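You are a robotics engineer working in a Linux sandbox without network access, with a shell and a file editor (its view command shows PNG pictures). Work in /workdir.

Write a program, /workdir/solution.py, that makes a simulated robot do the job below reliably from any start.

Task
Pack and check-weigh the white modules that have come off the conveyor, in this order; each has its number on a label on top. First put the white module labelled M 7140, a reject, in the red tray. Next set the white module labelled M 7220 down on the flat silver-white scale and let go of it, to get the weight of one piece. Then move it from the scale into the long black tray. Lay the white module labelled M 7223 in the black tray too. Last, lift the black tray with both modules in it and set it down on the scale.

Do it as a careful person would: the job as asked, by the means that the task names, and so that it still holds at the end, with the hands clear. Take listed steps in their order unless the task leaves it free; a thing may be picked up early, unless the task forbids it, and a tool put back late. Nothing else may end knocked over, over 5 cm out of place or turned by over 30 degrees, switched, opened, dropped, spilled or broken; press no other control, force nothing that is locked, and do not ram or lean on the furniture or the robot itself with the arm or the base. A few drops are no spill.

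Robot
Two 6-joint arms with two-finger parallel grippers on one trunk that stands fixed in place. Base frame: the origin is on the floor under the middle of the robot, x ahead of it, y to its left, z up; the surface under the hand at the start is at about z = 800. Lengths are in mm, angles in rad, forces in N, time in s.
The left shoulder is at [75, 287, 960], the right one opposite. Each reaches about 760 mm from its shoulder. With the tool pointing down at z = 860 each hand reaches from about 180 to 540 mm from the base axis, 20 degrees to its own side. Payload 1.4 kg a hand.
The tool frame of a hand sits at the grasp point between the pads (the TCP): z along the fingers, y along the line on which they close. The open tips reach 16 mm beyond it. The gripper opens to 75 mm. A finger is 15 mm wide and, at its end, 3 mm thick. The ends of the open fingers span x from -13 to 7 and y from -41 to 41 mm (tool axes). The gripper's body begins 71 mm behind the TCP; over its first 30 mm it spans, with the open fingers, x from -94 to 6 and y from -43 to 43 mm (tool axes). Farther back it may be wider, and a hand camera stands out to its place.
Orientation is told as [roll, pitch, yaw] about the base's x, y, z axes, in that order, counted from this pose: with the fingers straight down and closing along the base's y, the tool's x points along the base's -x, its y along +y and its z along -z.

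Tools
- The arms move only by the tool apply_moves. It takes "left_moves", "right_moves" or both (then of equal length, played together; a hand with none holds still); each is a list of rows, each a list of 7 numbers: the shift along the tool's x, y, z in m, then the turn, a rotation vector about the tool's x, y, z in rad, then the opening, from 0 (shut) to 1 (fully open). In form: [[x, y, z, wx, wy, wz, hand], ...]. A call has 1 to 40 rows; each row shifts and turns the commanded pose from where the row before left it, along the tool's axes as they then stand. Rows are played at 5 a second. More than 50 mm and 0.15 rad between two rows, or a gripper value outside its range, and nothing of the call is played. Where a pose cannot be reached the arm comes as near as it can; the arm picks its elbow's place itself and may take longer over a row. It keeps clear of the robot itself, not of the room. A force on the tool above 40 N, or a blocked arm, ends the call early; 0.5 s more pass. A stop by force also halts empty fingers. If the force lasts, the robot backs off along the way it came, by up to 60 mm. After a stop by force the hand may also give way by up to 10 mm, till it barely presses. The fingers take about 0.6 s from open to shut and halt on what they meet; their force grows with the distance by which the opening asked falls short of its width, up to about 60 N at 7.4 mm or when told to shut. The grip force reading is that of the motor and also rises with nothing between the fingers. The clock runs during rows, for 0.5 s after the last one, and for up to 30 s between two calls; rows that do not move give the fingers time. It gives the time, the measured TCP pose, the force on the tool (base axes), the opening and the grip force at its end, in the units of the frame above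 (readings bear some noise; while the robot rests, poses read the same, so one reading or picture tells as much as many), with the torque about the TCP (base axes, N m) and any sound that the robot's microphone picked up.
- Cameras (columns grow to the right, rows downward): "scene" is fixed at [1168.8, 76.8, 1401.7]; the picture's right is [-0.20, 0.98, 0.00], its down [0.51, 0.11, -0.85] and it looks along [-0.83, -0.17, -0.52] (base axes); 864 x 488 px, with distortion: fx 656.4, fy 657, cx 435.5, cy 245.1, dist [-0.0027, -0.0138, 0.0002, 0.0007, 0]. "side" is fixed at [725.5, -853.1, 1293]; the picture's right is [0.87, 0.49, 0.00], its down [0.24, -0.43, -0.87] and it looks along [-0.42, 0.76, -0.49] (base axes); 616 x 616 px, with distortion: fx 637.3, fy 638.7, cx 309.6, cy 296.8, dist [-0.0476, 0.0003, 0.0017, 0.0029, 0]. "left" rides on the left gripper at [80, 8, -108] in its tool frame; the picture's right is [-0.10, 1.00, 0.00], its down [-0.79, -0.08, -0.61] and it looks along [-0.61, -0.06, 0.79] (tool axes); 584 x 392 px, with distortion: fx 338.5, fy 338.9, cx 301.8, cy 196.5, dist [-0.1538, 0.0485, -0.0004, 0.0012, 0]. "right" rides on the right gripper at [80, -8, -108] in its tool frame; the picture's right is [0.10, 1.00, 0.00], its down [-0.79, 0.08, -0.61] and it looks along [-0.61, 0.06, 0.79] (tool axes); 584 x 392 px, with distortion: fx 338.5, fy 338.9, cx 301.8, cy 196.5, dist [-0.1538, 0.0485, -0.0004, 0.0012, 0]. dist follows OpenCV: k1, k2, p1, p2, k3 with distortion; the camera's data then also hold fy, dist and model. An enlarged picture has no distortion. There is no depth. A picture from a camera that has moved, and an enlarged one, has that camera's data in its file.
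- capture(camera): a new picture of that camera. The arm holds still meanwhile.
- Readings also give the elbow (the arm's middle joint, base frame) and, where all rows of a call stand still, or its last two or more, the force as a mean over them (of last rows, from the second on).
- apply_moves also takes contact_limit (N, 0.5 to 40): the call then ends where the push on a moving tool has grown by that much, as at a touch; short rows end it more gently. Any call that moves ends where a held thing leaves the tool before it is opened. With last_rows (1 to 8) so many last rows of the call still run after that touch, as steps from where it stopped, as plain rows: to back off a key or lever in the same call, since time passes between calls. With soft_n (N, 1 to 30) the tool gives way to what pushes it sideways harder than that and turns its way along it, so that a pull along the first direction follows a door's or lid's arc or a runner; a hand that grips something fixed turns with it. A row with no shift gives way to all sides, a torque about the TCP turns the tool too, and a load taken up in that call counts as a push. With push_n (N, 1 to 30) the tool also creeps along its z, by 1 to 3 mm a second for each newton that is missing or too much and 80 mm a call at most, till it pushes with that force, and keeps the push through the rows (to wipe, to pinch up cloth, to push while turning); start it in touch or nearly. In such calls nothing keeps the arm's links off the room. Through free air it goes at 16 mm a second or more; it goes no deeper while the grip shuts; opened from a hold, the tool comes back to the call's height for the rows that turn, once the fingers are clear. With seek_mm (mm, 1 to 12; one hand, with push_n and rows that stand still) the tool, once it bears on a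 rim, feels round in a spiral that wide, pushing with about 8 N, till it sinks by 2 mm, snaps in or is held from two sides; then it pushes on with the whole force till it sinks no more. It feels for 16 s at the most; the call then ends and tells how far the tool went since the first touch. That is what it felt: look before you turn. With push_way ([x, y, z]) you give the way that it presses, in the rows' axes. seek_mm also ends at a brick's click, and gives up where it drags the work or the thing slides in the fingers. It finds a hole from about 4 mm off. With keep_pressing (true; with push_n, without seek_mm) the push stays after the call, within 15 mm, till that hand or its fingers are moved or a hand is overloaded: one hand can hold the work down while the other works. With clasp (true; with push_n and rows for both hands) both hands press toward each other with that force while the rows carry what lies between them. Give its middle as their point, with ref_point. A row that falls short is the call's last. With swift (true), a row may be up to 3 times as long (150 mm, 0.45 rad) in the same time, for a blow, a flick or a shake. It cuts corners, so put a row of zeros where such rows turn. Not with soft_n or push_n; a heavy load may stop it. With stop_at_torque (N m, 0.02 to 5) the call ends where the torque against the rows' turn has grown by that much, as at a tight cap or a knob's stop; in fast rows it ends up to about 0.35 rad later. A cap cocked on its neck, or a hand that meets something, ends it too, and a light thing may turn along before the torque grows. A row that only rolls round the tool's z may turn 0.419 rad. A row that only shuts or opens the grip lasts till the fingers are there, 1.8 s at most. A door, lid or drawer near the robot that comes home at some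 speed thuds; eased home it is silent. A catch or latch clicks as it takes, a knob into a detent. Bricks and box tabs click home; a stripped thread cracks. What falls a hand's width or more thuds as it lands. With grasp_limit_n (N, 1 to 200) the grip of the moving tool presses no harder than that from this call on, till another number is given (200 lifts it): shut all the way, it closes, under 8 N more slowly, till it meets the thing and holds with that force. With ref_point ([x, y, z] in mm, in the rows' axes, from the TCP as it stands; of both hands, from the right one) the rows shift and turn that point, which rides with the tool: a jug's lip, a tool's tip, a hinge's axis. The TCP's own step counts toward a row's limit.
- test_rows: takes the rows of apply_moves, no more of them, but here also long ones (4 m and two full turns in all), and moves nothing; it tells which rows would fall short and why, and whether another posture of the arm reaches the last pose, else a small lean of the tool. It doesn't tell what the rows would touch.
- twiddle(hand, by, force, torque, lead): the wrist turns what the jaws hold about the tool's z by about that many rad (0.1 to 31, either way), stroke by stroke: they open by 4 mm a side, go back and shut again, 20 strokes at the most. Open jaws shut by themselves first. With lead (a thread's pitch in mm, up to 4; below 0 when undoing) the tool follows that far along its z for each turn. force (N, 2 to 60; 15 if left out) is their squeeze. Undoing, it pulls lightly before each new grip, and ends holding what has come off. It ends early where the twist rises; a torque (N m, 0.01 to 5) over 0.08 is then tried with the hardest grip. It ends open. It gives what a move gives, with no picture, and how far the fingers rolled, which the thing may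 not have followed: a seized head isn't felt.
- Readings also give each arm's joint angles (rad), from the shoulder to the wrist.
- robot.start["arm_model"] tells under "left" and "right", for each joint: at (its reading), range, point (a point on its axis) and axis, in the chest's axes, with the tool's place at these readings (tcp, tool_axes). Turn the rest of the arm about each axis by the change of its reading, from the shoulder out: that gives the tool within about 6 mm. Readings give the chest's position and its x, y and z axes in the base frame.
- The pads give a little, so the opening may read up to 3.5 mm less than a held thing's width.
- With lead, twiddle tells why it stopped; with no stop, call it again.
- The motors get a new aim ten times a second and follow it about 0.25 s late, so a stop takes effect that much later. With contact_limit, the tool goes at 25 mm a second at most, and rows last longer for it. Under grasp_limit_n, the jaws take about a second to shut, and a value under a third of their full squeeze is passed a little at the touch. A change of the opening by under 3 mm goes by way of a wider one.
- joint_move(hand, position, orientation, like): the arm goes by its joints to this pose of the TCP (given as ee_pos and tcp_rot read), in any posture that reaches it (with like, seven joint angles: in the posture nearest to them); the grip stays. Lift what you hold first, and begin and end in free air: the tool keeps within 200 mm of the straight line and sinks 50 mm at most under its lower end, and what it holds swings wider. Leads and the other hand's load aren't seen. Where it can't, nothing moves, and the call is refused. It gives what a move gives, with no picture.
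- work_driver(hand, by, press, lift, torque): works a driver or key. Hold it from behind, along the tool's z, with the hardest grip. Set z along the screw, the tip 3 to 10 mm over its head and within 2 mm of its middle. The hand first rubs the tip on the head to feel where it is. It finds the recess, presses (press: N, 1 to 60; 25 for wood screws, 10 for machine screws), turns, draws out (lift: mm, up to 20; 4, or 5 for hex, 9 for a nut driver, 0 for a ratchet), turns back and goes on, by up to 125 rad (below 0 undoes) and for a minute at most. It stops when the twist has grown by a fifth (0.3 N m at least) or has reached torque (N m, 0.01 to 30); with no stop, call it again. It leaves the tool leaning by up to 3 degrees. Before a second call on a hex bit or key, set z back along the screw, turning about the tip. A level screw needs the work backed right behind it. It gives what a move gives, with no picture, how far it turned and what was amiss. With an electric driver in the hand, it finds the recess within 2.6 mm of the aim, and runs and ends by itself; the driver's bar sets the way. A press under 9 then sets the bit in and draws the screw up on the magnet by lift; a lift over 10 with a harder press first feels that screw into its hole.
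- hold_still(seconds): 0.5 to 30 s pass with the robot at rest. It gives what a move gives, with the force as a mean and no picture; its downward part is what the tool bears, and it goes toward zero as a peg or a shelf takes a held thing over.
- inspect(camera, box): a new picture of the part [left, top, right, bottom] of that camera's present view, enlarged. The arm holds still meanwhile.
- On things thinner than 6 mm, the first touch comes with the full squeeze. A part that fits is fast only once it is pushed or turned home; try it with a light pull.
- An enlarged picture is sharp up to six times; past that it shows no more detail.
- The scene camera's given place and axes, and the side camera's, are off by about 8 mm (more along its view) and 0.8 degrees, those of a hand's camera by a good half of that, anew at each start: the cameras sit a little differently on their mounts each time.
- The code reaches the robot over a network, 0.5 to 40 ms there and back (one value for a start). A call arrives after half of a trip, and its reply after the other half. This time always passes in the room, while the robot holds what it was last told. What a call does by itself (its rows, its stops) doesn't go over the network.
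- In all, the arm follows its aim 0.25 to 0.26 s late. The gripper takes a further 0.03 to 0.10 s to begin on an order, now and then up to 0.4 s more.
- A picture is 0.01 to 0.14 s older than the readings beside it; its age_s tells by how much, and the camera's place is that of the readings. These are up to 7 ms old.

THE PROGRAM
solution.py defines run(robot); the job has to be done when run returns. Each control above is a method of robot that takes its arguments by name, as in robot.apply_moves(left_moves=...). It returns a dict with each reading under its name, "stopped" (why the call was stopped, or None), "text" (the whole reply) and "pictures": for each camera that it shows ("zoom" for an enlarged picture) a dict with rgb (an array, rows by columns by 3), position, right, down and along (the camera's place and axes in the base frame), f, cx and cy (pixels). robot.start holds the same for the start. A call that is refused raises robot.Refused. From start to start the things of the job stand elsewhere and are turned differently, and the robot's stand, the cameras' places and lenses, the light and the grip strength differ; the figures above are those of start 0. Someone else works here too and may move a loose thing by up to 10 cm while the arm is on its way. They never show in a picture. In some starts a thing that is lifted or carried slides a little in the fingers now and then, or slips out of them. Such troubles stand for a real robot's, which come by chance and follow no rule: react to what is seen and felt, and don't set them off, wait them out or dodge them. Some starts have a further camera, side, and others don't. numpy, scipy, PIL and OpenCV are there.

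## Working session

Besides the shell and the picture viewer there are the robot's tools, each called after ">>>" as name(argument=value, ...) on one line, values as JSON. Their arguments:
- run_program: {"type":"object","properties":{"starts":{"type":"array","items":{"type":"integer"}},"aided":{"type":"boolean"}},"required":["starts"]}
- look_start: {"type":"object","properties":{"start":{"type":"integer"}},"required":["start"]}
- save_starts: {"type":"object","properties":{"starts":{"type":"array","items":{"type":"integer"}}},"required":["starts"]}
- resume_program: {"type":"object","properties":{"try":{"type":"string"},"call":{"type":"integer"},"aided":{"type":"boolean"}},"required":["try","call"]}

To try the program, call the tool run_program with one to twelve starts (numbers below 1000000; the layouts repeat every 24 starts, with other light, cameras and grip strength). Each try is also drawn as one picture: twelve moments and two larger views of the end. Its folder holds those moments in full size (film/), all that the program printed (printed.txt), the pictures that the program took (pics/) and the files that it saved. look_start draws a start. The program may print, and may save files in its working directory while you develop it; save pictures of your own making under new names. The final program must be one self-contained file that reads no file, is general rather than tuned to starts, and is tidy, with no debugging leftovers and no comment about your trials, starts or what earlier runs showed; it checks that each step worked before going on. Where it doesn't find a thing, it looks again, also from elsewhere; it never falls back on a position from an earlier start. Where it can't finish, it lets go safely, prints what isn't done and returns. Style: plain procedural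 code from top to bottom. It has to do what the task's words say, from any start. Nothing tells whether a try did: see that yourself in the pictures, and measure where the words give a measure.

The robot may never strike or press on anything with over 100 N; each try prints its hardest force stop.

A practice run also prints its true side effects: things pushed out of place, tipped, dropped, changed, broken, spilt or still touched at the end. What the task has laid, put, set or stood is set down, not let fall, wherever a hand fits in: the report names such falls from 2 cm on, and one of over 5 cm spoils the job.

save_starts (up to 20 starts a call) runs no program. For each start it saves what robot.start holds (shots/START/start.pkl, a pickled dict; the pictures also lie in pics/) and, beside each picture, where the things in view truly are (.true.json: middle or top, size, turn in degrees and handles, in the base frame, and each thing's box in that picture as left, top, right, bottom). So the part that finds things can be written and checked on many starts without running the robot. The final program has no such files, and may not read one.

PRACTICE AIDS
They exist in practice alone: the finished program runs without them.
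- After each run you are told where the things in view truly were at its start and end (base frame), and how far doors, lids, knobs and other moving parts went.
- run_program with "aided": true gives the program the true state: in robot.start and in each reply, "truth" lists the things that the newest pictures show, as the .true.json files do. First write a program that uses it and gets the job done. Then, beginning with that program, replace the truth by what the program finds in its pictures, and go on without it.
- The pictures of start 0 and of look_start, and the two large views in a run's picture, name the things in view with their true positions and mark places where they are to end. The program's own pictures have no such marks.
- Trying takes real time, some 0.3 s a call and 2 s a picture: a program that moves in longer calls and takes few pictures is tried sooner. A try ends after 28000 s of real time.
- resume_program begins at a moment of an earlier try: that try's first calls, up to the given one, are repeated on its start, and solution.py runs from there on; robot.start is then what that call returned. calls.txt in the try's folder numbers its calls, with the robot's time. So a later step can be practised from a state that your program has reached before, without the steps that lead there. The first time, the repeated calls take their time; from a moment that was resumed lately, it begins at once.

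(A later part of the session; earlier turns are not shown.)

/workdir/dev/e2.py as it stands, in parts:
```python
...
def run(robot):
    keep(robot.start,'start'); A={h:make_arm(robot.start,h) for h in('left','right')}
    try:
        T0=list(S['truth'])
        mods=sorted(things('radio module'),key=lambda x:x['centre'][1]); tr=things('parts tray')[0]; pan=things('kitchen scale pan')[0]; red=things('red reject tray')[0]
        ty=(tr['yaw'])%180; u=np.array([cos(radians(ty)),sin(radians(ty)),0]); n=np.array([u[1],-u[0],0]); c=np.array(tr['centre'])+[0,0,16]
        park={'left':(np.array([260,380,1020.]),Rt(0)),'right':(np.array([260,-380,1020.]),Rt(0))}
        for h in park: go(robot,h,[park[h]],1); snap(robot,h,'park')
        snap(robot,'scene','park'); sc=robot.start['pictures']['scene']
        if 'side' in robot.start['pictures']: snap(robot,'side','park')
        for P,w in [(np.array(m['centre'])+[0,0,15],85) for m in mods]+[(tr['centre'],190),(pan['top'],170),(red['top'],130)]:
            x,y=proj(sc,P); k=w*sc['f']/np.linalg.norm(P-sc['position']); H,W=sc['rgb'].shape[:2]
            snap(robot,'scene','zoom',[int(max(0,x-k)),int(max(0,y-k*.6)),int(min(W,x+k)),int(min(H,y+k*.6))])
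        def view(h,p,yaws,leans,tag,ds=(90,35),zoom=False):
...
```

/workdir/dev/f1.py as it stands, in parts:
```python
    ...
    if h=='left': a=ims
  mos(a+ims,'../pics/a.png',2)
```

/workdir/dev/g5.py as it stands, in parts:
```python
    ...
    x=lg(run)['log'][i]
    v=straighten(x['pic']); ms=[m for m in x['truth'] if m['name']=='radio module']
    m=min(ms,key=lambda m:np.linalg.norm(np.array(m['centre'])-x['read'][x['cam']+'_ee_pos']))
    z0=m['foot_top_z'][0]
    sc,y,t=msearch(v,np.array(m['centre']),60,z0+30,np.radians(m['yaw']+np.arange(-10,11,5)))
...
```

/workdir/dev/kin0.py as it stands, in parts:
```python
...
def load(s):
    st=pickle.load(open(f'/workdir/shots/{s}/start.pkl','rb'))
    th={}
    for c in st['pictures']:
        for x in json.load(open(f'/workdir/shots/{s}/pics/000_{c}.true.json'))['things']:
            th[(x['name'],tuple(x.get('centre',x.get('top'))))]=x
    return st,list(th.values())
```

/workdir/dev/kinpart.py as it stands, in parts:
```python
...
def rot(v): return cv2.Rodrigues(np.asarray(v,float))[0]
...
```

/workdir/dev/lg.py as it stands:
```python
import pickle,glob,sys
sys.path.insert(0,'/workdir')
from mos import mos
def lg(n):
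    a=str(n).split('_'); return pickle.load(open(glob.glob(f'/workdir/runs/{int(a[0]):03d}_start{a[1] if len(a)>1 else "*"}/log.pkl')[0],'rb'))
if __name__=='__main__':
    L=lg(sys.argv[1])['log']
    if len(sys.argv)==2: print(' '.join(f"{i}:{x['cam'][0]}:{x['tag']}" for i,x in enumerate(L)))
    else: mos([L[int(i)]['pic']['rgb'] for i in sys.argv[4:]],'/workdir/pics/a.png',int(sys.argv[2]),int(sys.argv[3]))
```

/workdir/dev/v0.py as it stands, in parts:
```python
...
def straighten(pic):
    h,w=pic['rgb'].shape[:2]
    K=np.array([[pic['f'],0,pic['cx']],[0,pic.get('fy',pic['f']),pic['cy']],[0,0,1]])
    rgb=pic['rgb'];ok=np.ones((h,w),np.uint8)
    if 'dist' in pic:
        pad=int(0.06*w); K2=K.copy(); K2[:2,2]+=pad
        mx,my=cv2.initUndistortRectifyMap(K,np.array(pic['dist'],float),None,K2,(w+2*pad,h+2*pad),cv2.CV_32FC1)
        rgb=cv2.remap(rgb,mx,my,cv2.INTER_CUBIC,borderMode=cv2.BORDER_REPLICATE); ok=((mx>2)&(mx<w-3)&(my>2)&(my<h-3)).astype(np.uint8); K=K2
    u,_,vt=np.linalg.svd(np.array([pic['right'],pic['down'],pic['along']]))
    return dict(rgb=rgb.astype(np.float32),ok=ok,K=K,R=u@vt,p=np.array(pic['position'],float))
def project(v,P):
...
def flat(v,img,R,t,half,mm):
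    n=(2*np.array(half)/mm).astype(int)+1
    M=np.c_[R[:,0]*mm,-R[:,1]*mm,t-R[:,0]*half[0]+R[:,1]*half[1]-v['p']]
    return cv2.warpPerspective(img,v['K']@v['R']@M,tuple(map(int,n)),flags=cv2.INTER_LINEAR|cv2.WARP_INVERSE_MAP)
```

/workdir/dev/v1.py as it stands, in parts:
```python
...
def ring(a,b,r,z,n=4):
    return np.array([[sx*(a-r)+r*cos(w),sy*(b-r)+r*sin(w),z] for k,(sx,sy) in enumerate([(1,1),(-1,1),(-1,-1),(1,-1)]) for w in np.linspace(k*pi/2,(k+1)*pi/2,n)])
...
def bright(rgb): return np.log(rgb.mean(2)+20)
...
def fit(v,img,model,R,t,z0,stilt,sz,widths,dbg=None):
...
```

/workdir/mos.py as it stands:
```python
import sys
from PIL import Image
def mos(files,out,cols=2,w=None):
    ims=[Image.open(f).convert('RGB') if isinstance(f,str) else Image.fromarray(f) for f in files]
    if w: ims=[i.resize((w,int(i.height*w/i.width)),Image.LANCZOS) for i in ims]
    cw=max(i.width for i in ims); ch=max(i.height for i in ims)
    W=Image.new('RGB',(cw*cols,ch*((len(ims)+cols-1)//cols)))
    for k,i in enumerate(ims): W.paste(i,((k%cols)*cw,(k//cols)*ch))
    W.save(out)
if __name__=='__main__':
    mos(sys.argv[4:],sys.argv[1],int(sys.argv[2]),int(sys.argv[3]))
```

```bash
cd /workdir/dev; cat > g6.py <<'E'
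from v2 import *
ims=[]
sc=dict(hull=np.r_[ring(110,85,18,11,5),ring(110,85,18,17,5)],lines=[],sign=0,gap=4,weak=.004,firm=.015)
for run,i in(('6_7',8),('6_11',8),('6_20',8)):
    x=lg(run)['log'][i]; v=straighten(x['pic']); m=[m for m in x['truth'] if m['name']=='kitchen scale'][0]
    best=max((fit(v,bright(v['rgb']),sc,np.eye(3),np.array(m['centre'])+[dx,dy,-9],800,.005,3,[(10,0),(5,0),(2,0)]) for dx in(-12,0,12) for dy in(-12,0,12)),key=lambda r:r[2])
    R,t=best[:2]; im=flat(v,v['rgb'],R,t+18*R[:,2],(120,100),1/2.5).astype(np.uint8).copy(); cv2.rectangle(im,(25,37),(575,463),(255,0,0),1)
    for k in range(-120,121,20): cv2.putText(im,str(k),(int((k+120)*2.5),10),0,.35,(0,0,255)); cv2.line(im,(int((k+120)*2.5),10),(int((k+120)*2.5),20),(0,0,255)); cv2.putText(im,str(k),(0,int((100-k)*2.5)),0,.35,(0,0,255))
    ims.append(im)
mos(ims,'../pics/a.png',3)
from scipy.optimize import minimize
def tm(p,a,b,h): return dict(hull=np.r_[ring(a+p[0],b+p[0],p[1],h-p[2]),ring(a+p[0],b+p[0],p[1],h-p[3]),ring(a-p[4],b-p[4],p[5],p[6])],lines=[],sign=1,gap=4,weak=.004,firm=.03)
def red(rgb): return np.log((rgb[...,1]+rgb[...,2]+40)/(2*rgb[...,0]+40))
for name,a,b,h,ft,tags in(('parts tray',145,67.5,22,bright,('slot 90','rim 110')),('reject tray',72.5,67.5,25,red,('red 90','red 45'))):
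    D=[];p=np.array([0,8,1,3,3,5,1.])
    for run in('6_7','6_11','6_20'):
        for i,x in enumerate(lg(run)['log']):
            if i==(7 if a>100 else 9) or (x['tag'] in tags and a<100):
                v=straighten(x['pic']); m=[m for m in x['truth'] if m['name']==name][0]; img=ft(v['rgb']); s=.005 if x['cam']=='scene' else .05
                best=max((fit(v,img,tm(p,a,b,h),rot([0,0,radians(m['yaw'])]),np.r_[m['centre'][:2],800]+[dx,dy,0],800,s,4,[(10,0),(5,0),(2,0)]) for dx in(-12,0,12) for dy in(-12,0,12)),key=lambda r:r[2])
                D.append((v,img,*best[:2],s)); print(name,run,i,round(best[2],2),end='; ')
    tot=lambda p:np.mean([fit(v,img,tm(p,a,b,h),R,t,800,s,4,[(2,0),(1,0)])[2] for v,img,R,t,s in D])
    bb=tot(p)
    for st in(2,1,.5):
        for k in range(len(p)):
            for sg in(1,-1):
                while True:
                    q=p.copy();q[k]+=sg*st;c=tot(q)
                    if c>bb+3e-4: p,bb=q,c
                    else: break
    print('\n',name,bb,p)
E
python3 g6.py
```

```text
parts tray 6_7 7 0.73; parts tray 6_11 7 0.69; parts tray 6_20 7 0.66; 
 parts tray 0.7270286230528447 [-1.5 11.  -0.5  5.   3.   6.   1. ]
reject tray 6_7 9 0.68; reject tray 6_7 18 0.74; reject tray 6_7 19 0.74; reject tray 6_11 9 0.72; reject tray 6_11 18 0.78; reject tray 6_11 19 0.78; reject tray 6_20 9 0.66; reject tray 6_20 18 0.8; reject tray 6_20 19 0.71; 
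 reject tray 0.7533870966876435 [ 1.  10.5  2.5  3.   2.   8.5  1. ]
```

View /workdir/pics/a.png

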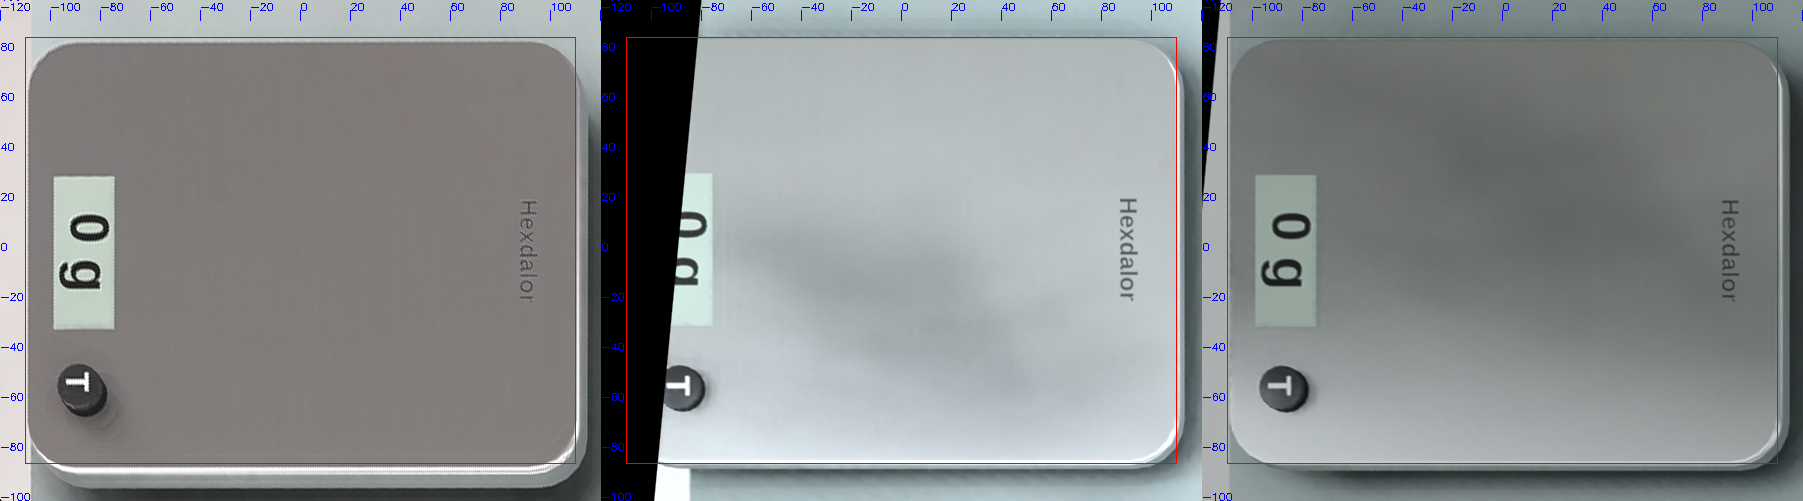

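```bash
mkdir -p /workdir/src; cd /workdir/src; cat > p0_head.py <<'E'
"""Pack and check-weigh the radio modules. Lengths in mm, angles in rad, base frame."""
from math import atan2, cos, pi, radians, sin

import cv2
import numpy as np

REJECT, SAMPLE, SECOND = "7140", "7220", "7223"

TABLE = 800.0
UP = np.array([0.0, 0.0, 1.0])
HANDS = ("left", "right")


# ---------------------------------------------------------------- geometry

def rot(vector):
    return cv2.Rodrigues(np.asarray(vector, float))[0]


def rotvec(R):
    return cv2.Rodrigues(R)[0].ravel()


def turn(yaw):
    return rot([0, 0, yaw])


def yaw_of(R):
    return atan2(R[1, 0] - R[0, 1], R[0, 0] + R[1, 1])


def wrap(angle, period=2 * pi):
    return (angle + period / 2) % period - period / 2


def norm(vector):
    return float(np.linalg.norm(vector))


def tool_rot(roll, pitch, yaw):
    return turn(yaw) @ rot([0, pitch, 0]) @ rot([roll, 0, 0]) @ np.diag([-1.0, 1.0, -1.0])


def nearest_rotation(rows):
    u, _, vt = np.linalg.svd(np.array(rows, float))
    return u @ vt


E
cat > p1_shapes.py <<'E'
# ---------------------------------------------------------------- what the things look like
# Each shape has its origin in the middle of its underside and x along its length.
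# "hull" spans its outline. "lines" are edges within it, (from, to, normal of the face, sign):
# with sign 1 the brighter side is on the right, with sign 0 it may be either.

def ring(a, b, radius, z, n=4):
    corners = enumerate([(1, 1), (-1, 1), (-1, -1), (1, -1)])
    return [(sx * (a - radius) + radius * cos(w), sy * (b - radius) + radius * sin(w), z)
            for k, (sx, sy) in corners for w in np.linspace(k * pi / 2, (k + 1) * pi / 2, n)]


def loop(points, sign=1):
    return [(a, b, UP, sign) for a, b in zip(points, points[1:] + points[:1])]


def patch(x0, x1, y0, y1, z, sign=1):
    return loop([(x0, y0, z), (x1, y0, z), (x1, y1, z), (x0, y1, z)], sign)


def tray_shape(a, b, height):
    hull = ring(a, b, 10, height - 1) + ring(a, b, 10, height - 4) + ring(a - 2.5, b - 2.5, 7, 1)
    return dict(half=(a, b), height=height, period=pi, sign=1, gap=4, firm=0.025,
                hull=np.array(hull), lines=[], fine=[])


def finger_outline(side, opening):
    """Outline of one finger as its hand camera sees it, in tool axes."""
    y = opening / 2
    points = [(7.8, y + 21, -48.5), (7.8, y + 6.3, -13), (6.8, y + 2, 15.3),
              (6.8, y, 15.3), (-5.7, y, 17), (-35.5, y, -24.5)]
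    return (np.array(points) * [1, side, 1])[::side]


GROOVE = 18.5
SHAPES = {
    "module": dict(
        half=(50, 31), height=30, period=2 * pi, sign=-1, gap=3, firm=0.012,
        hull=np.array(ring(50, 31, 0.5, 1, 2) + ring(50, 31, 0.5, 14, 2)
                      + ring(50, 31, 5, 26, 2) + ring(45.5, 26.5, 0, 30, 1)),
        lines=[((50, 25, GROOVE), (50, -25, GROOVE), (1, 0, 0), 1),
               ((-50, -25, GROOVE), (-50, 25, GROOVE), (-1, 0, 0), 1),
               ((-44, 31, GROOVE), (44, 31, GROOVE), (0, 1, 0), 1),
               ((44, -31, GROOVE), (-44, -31, GROOVE), (0, -1, 0), 1)]
        + patch(-34, -2.5, -2, 6.5, 30.3)[1:],
        fine=[edge for x in 18 + 4.52 * np.arange(6) for edge in patch(x - 0.85, x + 0.85, -17, 17, 30)]),
    "red": tray_shape(72.5, 67.5, 25),
    "black": tray_shape(145, 67.5, 22),
    "scale": dict(
        half=(110, 85), height=18, period=2 * pi, sign=0, gap=4, firm=0.012,
        hull=np.array(ring(110, 85, 20, 12, 5) + ring(110, 85, 20, 17, 5)),
        lines=patch(-98, -74, -30, 30, 18, 0)
        + loop([(x - 86, y - 55, z) for x, y, z in ring(9.5, 9.5, 9.5, 20, 3)[::3]]),
        fine=[]),
}
# The print on a module's lid as blocks of ink: x from, x to, y from, y to, darkness.
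PRINT = [(16, 43, -17, 17, 0.13), (-37.5, 1, 11, 14.6, 0.35), (-34, -2.5, -2.3, 6.6, 0.45),
         (-30, -6, -5, -2.3, 0.25), (-33, -26, -14.5, -7.8, 0.45), (-23, -3, -14.5, -7.8, 0.38)]


E
cat > p2_vision.py <<'E'
# ---------------------------------------------------------------- pictures

def make_view(picture):
    """A picture without distortion, with its camera and a mask of the usable pixels."""
    rgb = picture["rgb"]
    height, width = rgb.shape[:2]
    K = np.array([[picture["f"], 0, picture["cx"]],
                  [0, picture.get("fy", picture["f"]), picture["cy"]], [0, 0, 1]])
    usable = np.ones((height, width), np.float32)
    if "dist" in picture:
        pad = int(0.06 * width)
        wider = K + [[0, 0, pad], [0, 0, pad], [0, 0, 0]]
        mx, my = cv2.initUndistortRectifyMap(K, np.array(picture["dist"], float), None, wider,
                                             (width + 2 * pad, height + 2 * pad), cv2.CV_32FC1)
        rgb = cv2.remap(rgb, mx, my, cv2.INTER_CUBIC, borderMode=cv2.BORDER_REPLICATE)
        usable = ((mx > 2) & (mx < width - 3) & (my > 2) & (my < height - 3)).astype(np.float32)
        K = wider
    return dict(rgb=rgb.astype(np.float32), usable=usable, K=K, p=np.array(picture["position"], float),
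                R=nearest_rotation([picture["right"], picture["down"], picture["along"]]))


def project(view, points):
    seen = (np.asarray(points, float) - view["p"]) @ view["R"].T @ view["K"].T
    return seen[..., :2] / np.maximum(seen[..., 2:], 1)


def pixels_per_mm(view, point):
    return view["K"][0, 0] / max((point - view["p"]) @ view["R"][2], 60)


def hide(view, points, margin=5):
    """Mark what lies behind a convex body as not usable."""
    outline = cv2.convexHull(np.clip(project(view, points), -9999, 9999).astype(np.int32))
    cv2.fillConvexPoly(view["usable"], outline, 0)
    cv2.polylines(view["usable"], [outline], True, 0, 2 * margin)


def flatten(view, image, R, centre, half, step):
    """The image as seen squarely on a plane: columns along its x, rows along its y."""
    n = np.round(np.array(half) / step).astype(int)
    corner = centre - step * (R[:, :2] @ n) - view["p"]
    H = view["K"] @ view["R"] @ np.c_[R[:, :2] * step, corner]
    return cv2.warpPerspective(image, H, (2 * int(n[0]) + 1, 2 * int(n[1]) + 1),
                               flags=cv2.INTER_LINEAR | cv2.WARP_INVERSE_MAP)


def sample(image, at):
    at = np.clip(at, -9999, 9999).astype(np.float32)
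    return cv2.remap(image, at[..., 0], at[..., 1], cv2.INTER_LINEAR)


def contrast(view, kind):
    """Two channels in which the edges of this kind of thing show; the first one gives their sign."""
    r, g, b = cv2.split(view["rgb"] + 20)
    if kind == "red":
        return cv2.merge([np.log((g + b) / (2 * r)), 0 * r])
    if kind == "fingers":
        return cv2.merge([np.log(np.maximum(r, g)), 0 * r])
    return cv2.merge([np.log(r + g + b), 2 * np.log(g / r)])


# ---------------------------------------------------------------- fitting a shape to a picture

def edge_points(view, shape, R, t, fine):
    """Points on the edges in view, their pixels, their normals in the picture and their signs."""
    eye = R.T @ (view["p"] - t)
    lines = [(a, b, sign) for a, b, face, sign in shape["lines"] + (shape["fine"] if fine else [])
             if np.dot(eye - a, face) > 0.2 * norm(eye - a)]
    hull = shape["hull"]
    if len(hull):
        order = cv2.convexHull(project(view, hull @ R.T + t).astype(np.float32), clockwise=True,
                               returnPoints=False).ravel()
        lines += [(a, b, shape["sign"]) for a, b in zip(hull[order], hull[np.roll(order, -1)])
                  if fine or not shape["fine"] or max(a[2], b[2]) > 5]
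    a, b, sign = (np.array(column, float) for column in zip(*lines))
    count = np.round(np.linalg.norm(b - a, axis=1) / shape["gap"]).astype(int)
    line = np.repeat(np.arange(len(a)), count)
    share = (np.arange(len(line)) - np.repeat(np.cumsum(count) - count, count) + 0.5) / count[line]
    points = a[line] + (b - a)[line] * share[:, None]
    pixels = project(view, points @ R.T + t)
    way = project(view, (points + 0.01 * (b - a)[line]) @ R.T + t) - pixels
    way /= np.linalg.norm(way, axis=1)[:, None] + 1e-9
    return points, pixels, np.c_[-way[:, 1], way[:, 0]], sign[line]


def find_edges(view, image, pixels, normals, signs, reach, scale):
    """Offsets and strengths of the edges met along each normal, and which points are in view."""
    blur = max(0.7, reach / 9)
    image = cv2.GaussianBlur(image, (0, 0), blur)
    steps = np.arange(-reach - 2, reach + 3)
    at = pixels[:, None] + steps[None, :, None] * normals[:, None]
    aside = normals[:, None, ::-1] * [1, -1] * max(1, 0.6 * scale)
    profile = sum(sample(image, at + k * aside) for k in (-1, 0, 1)) / 3
    usable = sample(view["usable"], at) > 0.99
    slope = (profile[:, 2:] - profile[:, :-2]) * blur / 1.4
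    slope = np.where(signs[:, None] == 0, np.linalg.norm(slope, axis=2), slope[..., 0] * signs[:, None])
    before, here, after = slope[:, :-2], slope[:, 1:-1], slope[:, 2:]
    peak = (here >= before) & (here > after) & (here > 0.004) & usable[:, 4:] & usable[:, :-4]
    offset = steps[2:-2] + 0.5 * (before - after) / np.minimum(before - 2 * here + after, -1e-6)
    seen = usable[:, reach] & usable[:, reach + 4]
    return offset, np.where(peak & seen[:, None], here, 0), seen


def fit(view, image, shape, R, t, prior, widths):
    """Draw a pose onto the edges of the picture, looking ever less far (mm) for them.

    prior is (R, t, spread of x, y, z and of the turns about them). The result's "score" is the
    share of the visible edge that was met, "seen" the share of the edge that is visible.
    """
    prior_R, prior_t, spread = prior
    stiffness = 1 / np.array(spread, float) ** 2
    for width in widths:
        scale = pixels_per_mm(view, t)
        reach = int(max(3, width * scale + 0.5))
        points, pixels, normals, signs = edge_points(view, shape, R, t, width <= 2 and scale > 1.3)
        offset, slope, seen = find_edges(view, image, pixels, normals, signs, reach, scale)
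        if seen.sum() < 12:
            return dict(R=R, t=t, score=0.0, seen=0.0)
        strength = slope / (slope + shape["firm"])
        moved, rows = np.zeros(len(points)), np.arange(len(points))
        for share in (0.7, 0.5, 0.4, 0.3, 0.25, 0.2):
            miss = offset - moved[:, None]
            closeness = 1 / (1 + (miss / max(0.8, share * reach)) ** 2)
            best = (strength * closeness).argmax(1)
            weight = (strength * closeness ** 2)[rows, best] / max(3, 0.7 * reach) ** 2
            levers = points @ R.T
            local = (levers + t - view["p"]) @ view["R"].T
            depth = np.maximum(local[:, 2:], 1)
            pull = np.c_[normals, -(normals * local[:, :2] / depth).sum(1)] * view["K"][0, 0] / depth @ view["R"]
            J = np.c_[pull, np.cross(levers, pull)]
            drift = np.r_[t - prior_t, rotvec(R @ prior_R.T)]
            step = np.linalg.solve(J.T @ (J * weight[:, None]) + np.diag(stiffness),
                                   J.T @ (weight * miss[rows, best]) - stiffness * drift)
            t, R = t + step[:3], rot(step[3:]) @ R
            moved = ((project(view, points @ R.T + t) - pixels) * normals).sum(1)
    met = (strength * np.exp(-0.5 * ((offset - moved[:, None]) / max(1.2, 0.7 * scale)) ** 2)).max(1)
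    return dict(R=R, t=t, score=float(met[seen].mean()), seen=float(seen.mean()))


# ---------------------------------------------------------------- searching for a shape

def peaks(scores, yaws, centre, step, count, apart):
    """The best places in a stack of score maps (one for each yaw) as (score, place, yaw)."""
    best, which = scores.max(0), scores.argmax(0)
    middle = (np.array(best.shape[::-1]) - 1) / 2
    found = []
    for _ in range(count):
        _, score, _, (column, row) = cv2.minMaxLoc(best)
        shift = step * (np.array([column, row]) - middle)
        found.append((score, centre + np.r_[shift, 0], yaws[which[row, column]]))
        cv2.circle(best, (column, row), int(apart / step), -9, -1)
    return found


def search_outline(view, kind, centre, half, yaws, count):
    """Places on a level surface where the outline of a tray or of the scale may be."""
    shape, step = SHAPES[kind], 3.0
    a, b = shape["half"]
    n, pad = np.round(np.array(half) / step).astype(int), int(np.hypot(a, b) / step) + 2
    image = cv2.GaussianBlur(contrast(view, kind), (0, 0), max(0.5, pixels_per_mm(view, centre)))
    ys, xs = np.mgrid[-n[1] - pad:n[1] + pad + 1, -n[0] - pad:n[0] + pad + 1] * step
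    layers = []
    for z in (shape["height"] - 2, 2 if shape["sign"] else 12):
        plane = (np.eye(3), centre + z * UP, (n + pad) * step, step)
        level = cv2.GaussianBlur(flatten(view, image, *plane), (0, 0), 1.0)
        usable = cv2.erode(flatten(view, view["usable"], *plane), np.ones((5, 5))) > 0.99
        gx, gy = cv2.Sobel(level, cv2.CV_32F, 1, 0) / 8, cv2.Sobel(level, cv2.CV_32F, 0, 1) / 8
        if shape["sign"]:
            gx, gy = gx[..., :1], gy[..., :1]
        layers.append((gx, gy, np.sqrt((gx ** 2 + gy ** 2).sum(2)) + 1e-6, usable))
    away = np.dstack([xs + centre[0] - view["p"][0], ys + centre[1] - view["p"][1]])
    marks = [(x, y, side) for side, (nx, ny) in enumerate([(1, 0), (0, 1), (-1, 0), (0, -1)])
             for s in np.arange(12 - (b if nx else a), (b if nx else a) - 8, 9)
             for x, y in [(nx * a + abs(ny) * s, ny * b + abs(nx) * s)]]
    if kind == "scale":
        marks += [(-86 + 9.5 * cos(k * pi / 2), -55 + 9.5 * sin(k * pi / 2), k) for k in range(4)] * 3
        marks += [(x, y, 0) for x in (-98, -74) for y in range(-24, 25, 12)]
    scores = np.zeros((len(yaws), 2 * n[1] + 1, 2 * n[0] + 1), np.float32)
    for score, yaw in zip(scores, yaws):
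        evidence = []
        for side in range(4):
            nx, ny = cos(yaw + side * pi / 2), sin(yaw + side * pi / 2)
            maps = []
            for gx, gy, size, usable in layers:
                along = gx * nx + gy * ny
                along = np.maximum(along[..., 0], 0) if shape["sign"] else np.linalg.norm(along, axis=2)
                maps.append(np.where(usable, (along / size) ** 6 * size / (size + 2 * shape["firm"]), 0.2))
            evidence.append(np.where(away @ [nx, ny] > 0, *maps))
        for x, y, side in marks:
            column, row = np.round(turn(yaw)[:2, :2] @ [x, y] / step).astype(int) + pad
            score += evidence[side][row:row + score.shape[0], column:column + score.shape[1]] / len(marks)
    return peaks(scores, yaws, centre, step, count, 20)


def print_pattern(yaw, step, border):
    """Brightness of a module's lid, and of the darker ground within border of it, with its mask."""
    n = int((60 + border) / step)
    ys, xs = np.mgrid[-3 * n - 1:3 * n + 2, -3 * n - 1:3 * n + 2] * step / 3
    x, y = cos(yaw) * xs + sin(yaw) * ys, cos(yaw) * ys - sin(yaw) * xs
    outside = np.maximum(np.abs(x) - 49, np.abs(y) - 30)
    light = np.where(outside > 0, 0.7, 1.0)
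    for x0, x1, y0, y1, darkness in PRINT:
        light[(x > x0) & (x < x1) & (y > y0) & (y < y1)] = 1 - darkness * (0.5 if border > 0 else 1)
    light = cv2.GaussianBlur(np.where(outside < border, light, 0.7 if border > 0 else 1), (0, 0), 2.5)
    return light[1::3, 1::3].astype(np.float32), (outside[1::3, 1::3] < border).astype(np.float32)


def search_lid(view, centre, half, yaws, count, level=np.eye(3), border=-4):
    """Places where a module may stand on a plane through centre, told by its print."""
    step = 2.5 if border > 0 else 2.0
    pad = int((60 + border) / step)
    plane = (level, centre + 30 * level[:, 2], (np.round(np.array(half) / step) + pad) * step, step)
    grey = cv2.GaussianBlur(view["rgb"].mean(2), (0, 0), max(0.3, 0.8 * pixels_per_mm(view, centre)))
    usable = (flatten(view, view["usable"], *plane) > 0.99).astype(np.float32)
    light = flatten(view, grey, *plane) / 255 * usable
    scores = []
    for yaw in yaws:
        pattern, mask = print_pattern(yaw, step, border)
        pattern = (pattern - np.average(pattern, weights=mask)) * mask
        area, total, squares, ink, product = (
            cv2.matchTemplate(image, kernel, cv2.TM_CCORR) for image, kernel in
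            [(usable, mask), (light, mask), (light ** 2, mask), (usable, pattern), (light, pattern)])
        mean = total / np.maximum(area, 1)
        variance = np.maximum(squares - total * mean, 0) + mask.sum() * 0.02 ** 2
        scores.append((product - ink * mean) / np.sqrt(variance) / norm(pattern))
    return [(score, centre + level @ (place - centre), yaw)
            for score, place, yaw in peaks(np.array(scores), yaws, centre, step, count, 40)]


E
cat > ../dev/lib.py <<'E'
import glob,pickle,json,sys,time
sys.path.insert(0,'/workdir')
for _f in sorted(glob.glob('/workdir/src/p*.py')): exec(compile(open(_f).read(),_f,'exec'))
from lg import lg
from mos import mos
from kin0 import load
NAMES={'red':'reject tray','black':'parts tray','scale':'kitchen scale','module':'radio module'}
def truth(th,kind): return [(np.r_[x['centre'][:2],x['foot_top_z'][0]],radians(x['yaw']+(90 if kind=='scale' else 0))) for x in th if x['name']==NAMES[kind]]
def draw(v,things,im=None):
    if im is None: im=np.clip(v['rgb'],0,255).astype(np.uint8).copy(); im[v['usable']==0]=im[v['usable']==0]//2+np.uint8([0,0,60])
    for kind,f in things:
        _,uv,_,_=edge_points(v,SHAPES[kind] if isinstance(kind,str) else kind,f['R'],f['t'],True)
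        for p in np.clip(uv,-9999,9999): cv2.circle(im,(int(p[0]*16),int(p[1]*16)),14,(0,230,0),-1,cv2.LINE_AA,4)
    return im
E
cat > ../dev/t1.py <<'E'
from lib import *
C=np.array([520,0,800.]);H=(230,600)
cam=sys.argv[1]
for s in range(0,40):
    st,th=load(s); v=make_view(st['pictures'][cam]); o=f'{s:2d}'
    for kind in('red','black','scale'):
        t0=time.time()
        c=search_outline(v,kind,C,H,np.radians(np.arange(0,360 if kind=='scale' else 180,6 if kind!='black' else 4)),6); t1=time.time()-t0
        img=contrast(v,kind); F=[]
        for sc,p,y in c:
            f=fit(v,img,SHAPES[kind],turn(y),p,(turn(y),p,[50,50,1,.003,.003,1]),(8,4,2)); F.append((f['score']*f['seen']**.5,sc,f))
        T=truth(th,kind)
        if not T: o+=f' {kind} none';continue
        g=[x for x in F if norm(x[2]['t']-T[0][0])<45]; b=[x for x in F if norm(x[2]['t']-T[0][0])>=45]
        g=max(g,key=lambda x:x[0]) if g else None
        o+=f" | {kind} "+(f"{g[0]:.2f}/{g[1]:.2f} {norm(g[2]['t']-T[0][0]):2.0f} {np.degrees(wrap(yaw_of(g[2]['R'])-T[0][1],SHAPES[kind]['period'])):3.0f}" if g else 'MISS')+f" bad {max([x[0] for x in b]+[0]):.2f}/{max([x[1] for x in b]+[0]):.2f}"
    t0=time.time()
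    c=search_lid(v,C,H,np.radians(np.arange(0,360,10)),8,border=7)
    T=truth(th,'module'); o+=' | '+' '.join(f"{x[0]:.2f}"+('*' if min(norm(x[1]-t[0]) for t in T)<40 else '') for x in c[:6])
    print(o)
print(t1,time.time()-t0)
E
cd ../dev; python3 t1.py scene
```

```text
 0 | red 0.76/0.79 11  -0 bad 0.41/0.46 | black 0.48/0.50  9  -1 bad 0.53/0.46 | scale 0.47/0.61 10  -1 bad 0.40/0.56 | 0.75* 0.72* 0.69* 0.62 0.61 0.58
 1 | red 0.72/0.78  1   0 bad 0.00/0.00 | black 0.76/0.73  2   0 bad 0.50/0.49 | scale 0.72/0.73  3   1 bad 0.52/0.57 | 0.83* 0.78* 0.72* 0.58 0.57 0.57
 2 | red 0.84/0.81 22   1 bad 0.45/0.36 | black 0.64/0.73 23   1 bad 0.42/0.46 | scale 0.62/0.57 18   0 bad 0.52/0.64 | 0.85* 0.74* 0.67* 0.64 0.59 0.58
 3 red none | black 0.77/0.75 14   0 bad 0.43/0.49 | scale 0.80/0.65 17   0 bad 0.50/0.61 | 0.82* 0.82* 0.79* 0.56 0.52 0.51
 4 red none | black 0.74/0.57 31   1 bad 0.57/0.50 | scale 0.79/0.69 43   0 bad 0.58/0.68 | 0.75* 0.65* 0.61* 0.59 0.57 0.55
 5 | red 0.74/0.79  3  -0 bad 0.00/0.00 | black 0.55/0.69  0   0 bad 0.35/0.44 | scale 0.76/0.71  5   1 bad 0.42/0.54 | 0.62* 0.61* 0.61 0.61* 0.59 0.57
 6 | red 0.75/0.82 13  -0 bad 0.00/0.00 | black 0.71/0.73 14  -0 bad 0.45/0.50 | scale 0.88/0.73 19   0 bad 0.54/0.57 | 0.81* 0.80* 0.73* 0.64 0.61 0.57
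 7 | red 0.82/0.82  3   0 bad 0.00/0.00 | black 0.66/0.63  3   0 bad 0.00/0.00 | scale 0.89/0.73 11   1 bad 0.46/0.63 | 0.62* 0.58 0.58 0.55 0.54 0.53
 8 | red 0.69/0.73 12  -1 bad 0.00/0.00 | black 0.57/0.70 10  -4 bad 0.42/0.44 | scale 0.61/0.63  9  -1 bad 0.55/0.59 | 0.81* 0.79* 0.65* 0.59 0.58 0.55
 9 | red 0.73/0.79 21  -1 bad 0.26/0.33 | black 0.76/0.65 15   0 bad 0.44/0.41 | scale 0.82/0.71 22  -0 bad 0.52/0.58 | 0.82* 0.82* 0.64* 0.59 0.57 0.57
10 | red 0.76/0.80 19  -0 bad 0.29/0.32 | black 0.58/0.54 13  -0 bad 0.39/0.37 | scale 0.85/0.72 19   0 bad 0.55/0.55 | 0.63* 0.63* 0.59 0.58 0.54 0.53*
11 | red 0.81/0.82  4   1 bad 0.00/0.00 | black 0.74/0.72  4   1 bad 0.49/0.44 | scale 0.68/0.59 14   1 bad 0.46/0.55 | 0.62* 0.60 0.58* 0.56 0.56 0.55
12 | red 0.50/0.43 14   0 bad 0.00/0.00 | black 0.84/0.79  5   0 bad 0.53/0.49 | scale 0.65/0.64  8   0 bad 0.52/0.62 | 0.80* 0.67* 0.66* 0.63 0.62 0.59
13 | red 0.66/0.82 20  -0 bad 0.00/0.00 | black 0.63/0.58 25   1 bad 0.39/0.38 | scale MISS bad 0.73/0.66 | 0.76* 0.66* 0.64* 0.56 0.53 0.53
14 | red 0.61/0.42  3 -90 bad 0.00/0.00 | black 0.77/0.46  8   0 bad 0.52/0.40 | scale 0.71/0.66 11   0 bad 0.51/0.56 | 0.87* 0.84* 0.83* 0.57 0.56 0.53
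15 | red 0.65/0.77  5  -1 bad 0.00/0.00 | black 0.72/0.61 13   0 bad 0.44/0.43 | scale 0.70/0.60 22  -0 bad 0.52/0.56 | 0.86* 0.77* 0.77* 0.57 0.57 0.56
16 | red 0.66/0.82 24   1 bad 0.00/0.00 | black 0.70/0.81 22   1 bad 0.41/0.51 | scale 0.80/0.71 19   0 bad 0.48/0.55 | 0.83* 0.82* 0.70* 0.62 0.61 0.58
17 | red 0.79/0.81  3  -0 bad 0.00/0.00 | black 0.67/0.47  1  -0 bad 0.55/0.44 | scale 0.79/0.65  6  -0 bad 0.49/0.57 | 0.87* 0.73* 0.67* 0.58 0.57 0.54
18 | red 0.73/0.83  1   0 bad 0.00/0.00 | black 0.79/0.80  6   0 bad 0.48/0.49 | scale 0.79/0.69  4   0 bad 0.53/0.67 | 0.76* 0.75* 0.69* 0.64 0.62 0.60
19 | red 0.83/0.78  4  -0 bad 0.00/0.00 | black 0.82/0.74  1   1 bad 0.50/0.52 | scale 0.81/0.71  4  -0 bad 0.55/0.66 | 0.88* 0.81* 0.81* 0.65 0.59 0.57
20 | red 0.80/0.81  8  -0 bad 0.00/0.00 | black 0.78/0.77  9   0 bad 0.52/0.48 | scale 0.75/0.68 14  -0 bad 0.42/0.62 | 0.80* 0.74* 0.63 0.61 0.61 0.57
21 | red 0.55/0.79 14  -1 bad 0.00/0.00 | black 0.69/0.67 11  -0 bad 0.41/0.41 | scale 0.77/0.72  9  -0 bad 0.53/0.55 | 0.89* 0.85* 0.82* 0.58 0.57 0.52
22 | red 0.72/0.81 27   1 bad 0.31/0.34 | black 0.71/0.71 29   0 bad 0.48/0.53 | scale 0.54/0.69 34   0 bad 0.58/0.61 | 0.76* 0.76* 0.72* 0.58 0.57 0.56
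23 | red 0.66/0.79 13  -1 bad 0.00/0.00 | black 0.84/0.76  9  -1 bad 0.54/0.49 | scale 0.75/0.73  6  -1 bad 0.50/0.60 | 0.77* 0.72* 0.70* 0.61 0.59 0.56
24 | red 0.65/0.80  5  -0 bad 0.00/0.00 | black 0.64/0.72  2  -0 bad 0.50/0.44 | scale 0.74/0.61  2   0 bad 0.48/0.58 | 0.86* 0.85* 0.73* 0.55 0.53 0.53
25 | red 0.64/0.78 27   1 bad 0.00/0.00 | black 0.68/0.71 18   0 bad 0.45/0.43 | scale 0.87/0.73 23  -0 bad 0.45/0.57 | 0.86* 0.85* 0.78* 0.58 0.58 0.57
26 | red 0.76/0.40 15  -0 bad 0.00/0.00 | black 0.67/0.74 17   0 bad 0.45/0.52 | scale MISS bad 0.60/0.64 | 0.85* 0.74* 0.65* 0.64 0.59 0.53
27 | red 0.79/0.79 11   0 bad 0.00/0.00 | black 0.70/0.72  9   2 bad 0.46/0.48 | scale 0.80/0.63  9  -0 bad 0.49/0.59 | 0.83* 0.81* 0.80* 0.58 0.53 0.53
28 red none | black 0.73/0.61  7   0 bad 0.56/0.50 | scale 0.86/0.69 27   1 bad 0.49/0.58 | 0.83* 0.80* 0.69* 0.59 0.54 0.53
29 | red 0.66/0.82  8  -1 bad 0.29/0.33 | black 0.82/0.72  5  -0 bad 0.47/0.40 | scale 0.81/0.67  5  -0 bad 0.47/0.55 | 0.81* 0.74* 0.73* 0.57 0.57 0.54
30 | red 0.68/0.82 11  -1 bad 0.00/0.00 | black 0.79/0.75 17  -1 bad 0.00/0.00 | scale 0.58/0.64 29  -0 bad 0.54/0.57 | 0.79* 0.76* 0.74* 0.65 0.60 0.59
31 | red 0.77/0.81  4  -0 bad 0.00/0.00 | black 0.52/0.60  4  -0 bad 0.55/0.47 | scale 0.49/0.67  6  -0 bad 0.43/0.64 | 0.86* 0.76* 0.63 0.62* 0.60 0.59
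32 | red 0.69/0.38 25  90 bad 0.51/0.37 | black 0.58/0.44 14  -1 bad 0.49/0.46 | scale 0.79/0.69 17  -1 bad 0.48/0.57 | 0.75* 0.71* 0.67* 0.56 0.56 0.56
33 | red 0.60/0.81 16   2 bad 0.00/0.00 | black 0.57/0.66 12  -2 bad 0.42/0.42 | scale 0.71/0.67  9  -0 bad 0.56/0.58 | 0.85* 0.82* 0.68* 0.67 0.59 0.58
34 | red 0.47/0.39 33  -1 bad 0.71/0.80 | black 0.66/0.58 42   0 bad 0.53/0.44 | scale 0.78/0.68 39  -0 bad 0.53/0.53 | 0.85 0.69* 0.66 0.60 0.56 0.54
35 | red 0.77/0.82 23  -1 bad 0.00/0.00 | black 0.76/0.79 18  -1 bad 0.51/0.46 | scale 0.76/0.65 19  -1 bad 0.45/0.61 | 0.74* 0.66* 0.64 0.61* 0.61 0.60
36 | red 0.54/0.76 11  -1 bad 0.00/0.00 | black 0.74/0.79  5   0 bad 0.49/0.49 | scale 0.65/0.66  9   0 bad 0.46/0.64 | 0.76* 0.66* 0.66* 0.63 0.60 0.59
37 | red 0.80/0.71 21  -1 bad 0.46/0.41 | black 0.68/0.75 21  -2 bad 0.45/0.49 | scale 0.69/0.74 22  -1 bad 0.43/0.55 | 0.85* 0.82* 0.81* 0.62 0.59 0.58
38 | red 0.80/0.80  2  -1 bad 0.00/0.00 | black 0.63/0.72  4  -2 bad 0.44/0.48 | scale 0.85/0.70  7  -0 bad 0.49/0.55 | 0.83* 0.81* 0.76* 0.56 0.53 0.51
39 | red 0.66/0.55 12 -90 bad 0.00/0.00 | black 0.71/0.54  3   1 bad 0.50/0.54 | scale 0.85/0.75 10   1 bad 0.51/0.57 | 0.72* 0.72* 0.66* 0.57 0.57 0.56
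1.2655940055847168 0.1666414737701416
```

```bash
cd /workdir/src; cat >> p2_vision.py <<'E'
def likeness(view, kind, R, t):
    """How well the face of a fitted shape looks as that of its kind does, from 0 to 1."""
    a, b = SHAPES[kind]["half"]
    step = 2.0
    plane = (R, t + SHAPES[kind]["height"] * R[:, 2], (a + 24, b + 24), step)
    smooth = cv2.GaussianBlur(view["rgb"], (0, 0), max(0.3, 0.8 * pixels_per_mm(view, t)))
    face = flatten(view, smooth, *plane) + 1
    usable = flatten(view, view["usable"], *plane) > 0.99
    grey = face.mean(2)
    y, x = (np.indices(grey.shape).T - (np.array(grey.shape) - 1) / 2).T * step
    outside = np.maximum(np.abs(x) - a, np.abs(y) - b)
    inner, around = usable & (outside < -6), usable & (outside > 8)
    if inner.sum() < 100 or around.sum() < 50:
        return 0.0
    if kind == "red":
        return min(1.0, 2 * np.mean(face[inner][:, 0] > 1.4 * face[inner][:, 1]))
    if kind == "black":
        dark = (face.max(2) < 0.65 * np.percentile(grey[around], 70))[inner]
        return min(1.0, 2 * dark.mean())
    if kind == "module":
        ink = np.zeros_like(grey)
        for x0, x1, y0, y1, darkness in PRINT:
            ink[(x > x0) & (x < x1) & (y > y0) & (y < y1)] = darkness
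        ink, light = cv2.GaussianBlur(ink, (0, 0), 1.2)[inner], cv2.GaussianBlur(grey, (0, 0), 0.8)[inner]
        match = -np.mean((ink - ink.mean()) * (light - light.mean())) / (ink.std() + 1e-6) / (light.std() + 1)
        white = np.percentile(light, 70) / np.percentile(grey[around], 50)
        return float(np.clip(match / 0.7, 0, 1) * np.clip((white - 0.6) / 0.3, 0, 1))
    pan = inner & (x > -65)
    rough = np.abs(cv2.Laplacian(cv2.GaussianBlur(np.log(grey), (0, 0), 1), cv2.CV_32F))
    plain = np.mean(rough[pan] < 0.012) * np.mean(grey[pan] > 0.45 * np.median(grey[around])) if pan.any() else 0.5
    spot = np.hypot(x + 86, y + 55)
    button = 0.6
    if usable[spot < 18].all():
        button = np.clip(3 * (1 - np.median(grey[spot < 9]) / np.median(grey[(spot > 12) & (spot < 18)])), 0, 1)
    return float(min(1.0, plain / 0.8) * (0.5 + 0.5 * button))


E
cat > ../dev/t1.py <<'E'
from lib import *
C=np.array([520,0,800.]);H=(250,620)
cam=sys.argv[1]
res={}
for s in range(0,40):
    st,th=load(s); v=make_view(st['pictures'][cam]); o=f'{s:2d}'
    for kind in('red','black','scale','module'):
        if kind=='module': c=search_lid(v,C,H,np.radians(np.arange(0,360,10)),14,border=7)
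        else: c=search_outline(v,kind,C,H,np.radians(np.arange(0,360 if kind=='scale' else 180,6 if kind!='black' else 4)),6)
        img=contrast(v,kind); F=[]
        for sc,p,y0 in c:
          for y in((y0,y0+pi) if kind in('module','scale') else (y0,)):
            f=fit(v,img,SHAPES[kind],turn(y),p,(turn(y),p,[20,20,8,.01,.01,.3]),(6,4,3)); lk=likeness(v,kind,f['R'],f['t'])
            f['t']=v['p']+(f['t']-v['p'])*(800-v['p'][2])/(f['t'][2]-v['p'][2])
            F.append((f['score']*f['seen']**.5*lk,f['score'],lk,sc,f))
        T=truth(th,kind)
        if not T: continue
        bad=[x for x in F if min(norm(x[4]['t']-t[0]) for t in T)>=60 ]; bad=max(bad,key=lambda x:x[0]) if bad else (0,0,0,0,dict(t=np.zeros(3)))
        for t in T:
            g=[x for x in F if norm(x[4]['t']-t[0])<60]; g=max(g,key=lambda x:x[0]) if g else None
            dy=np.degrees(wrap(yaw_of(g[4]['R'])-t[1],SHAPES[kind]['period'])) if g else 0
            res.setdefault(kind,[]).append((g[0] if g else 0,bad[0]))
            if not g or g[0]<bad[0]+.12 or abs(dy)>6 or g[0]<.35: print(s,kind,t[0],np.round(g[:4],2) if g else None,f'dyaw {dy:.0f}','bad',np.round(bad[:4],2),bad[4]['t'].round())
for k,r in res.items(): print(k,np.percentile(np.array(r)[:,0],[0,10,50]).round(2),np.percentile(np.array(r)[:,1],[50,90,100]).round(2))
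E
cd ../dev; time python3 t1.py scene
```

```text
0 black [566. -34. 800.] [0.52 0.52 1.   0.5 ] dyaw -1 bad [0.53 0.82 1.   0.46] [742.  14. 800.]
5 module [435. -18. 800.] [0.13 0.34 0.38 0.62] dyaw 0 bad [0.05 0.3  0.17 0.53] [714. 282. 800.]
7 module [ 391. -163.  800.] [0.13 0.32 0.41 0.62] dyaw 82 bad [0.1  0.48 0.2  0.5 ] [618. 372. 800.]
7 module [341. 210. 800.] None dyaw 0 bad [0.1  0.48 0.2  0.5 ] [618. 372. 800.]
7 module [395.  30. 800.] [0.27 0.44 0.6  0.53] dyaw 2 bad [0.1  0.48 0.2  0.5 ] [618. 372. 800.]
11 module [ 399. -128.  800.] [0.16 0.36 0.45 0.54] dyaw 2 bad [0.13 0.35 0.37 0.51] [411. -46. 800.]
11 module [397. 148. 800.] [0.1  0.35 0.28 0.58] dyaw 1 bad [0.13 0.35 0.37 0.51] [411. -46. 800.]
11 module [416.  22. 800.] [0.3  0.57 0.53 0.62] dyaw 1 bad [0.13 0.35 0.37 0.51] [411. -46. 800.]
12 module [430.  12. 800.] [0.29 0.5  0.58 0.8 ] dyaw 0 bad [0.13 0.35 0.39 0.54] [671. 330. 800.]
17 black [577.   7. 800.] [0.64 0.7  1.   0.61] dyaw -0 bad [0.55 0.85 1.   0.44] [750. -89. 800.]
26 scale [480. 300. 800.] None dyaw 0 bad [0.31 0.53 0.59 0.64] [635. -93. 800.]
31 black [563. 100. 800.] [0.57 0.57 1.   0.6 ] dyaw -0 bad [0.52 0.7  1.   0.47] [717. -87. 800.]
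32 black [619.  22. 800.] [0.58 0.6  1.   0.44] dyaw -1 bad [0.49 0.6  1.   0.44] [ 740. -100.  800.]
36 module [430.  12. 800.] [0.3  0.47 0.65 0.76] dyaw 0 bad [0.04 0.29 0.13 0.52] [ 628. -306.  800.]
39 red [ 504. -350.  800.] [0.69 0.69 1.   0.55] dyaw 90 bad [0 0 0 0] [0. 0. 0.]
red [0.5  0.64 0.76] [0.   0.   0.41]
black [0.52 0.58 0.76] [0.44 0.52 0.55]
scale [0.   0.69 0.8 ] [0.26 0.4  0.44]
module [0.   0.51 0.74] [0.15 0.3  0.47]
real	2m9.003s
user	2m5.675s
sys	0m1.094s
```

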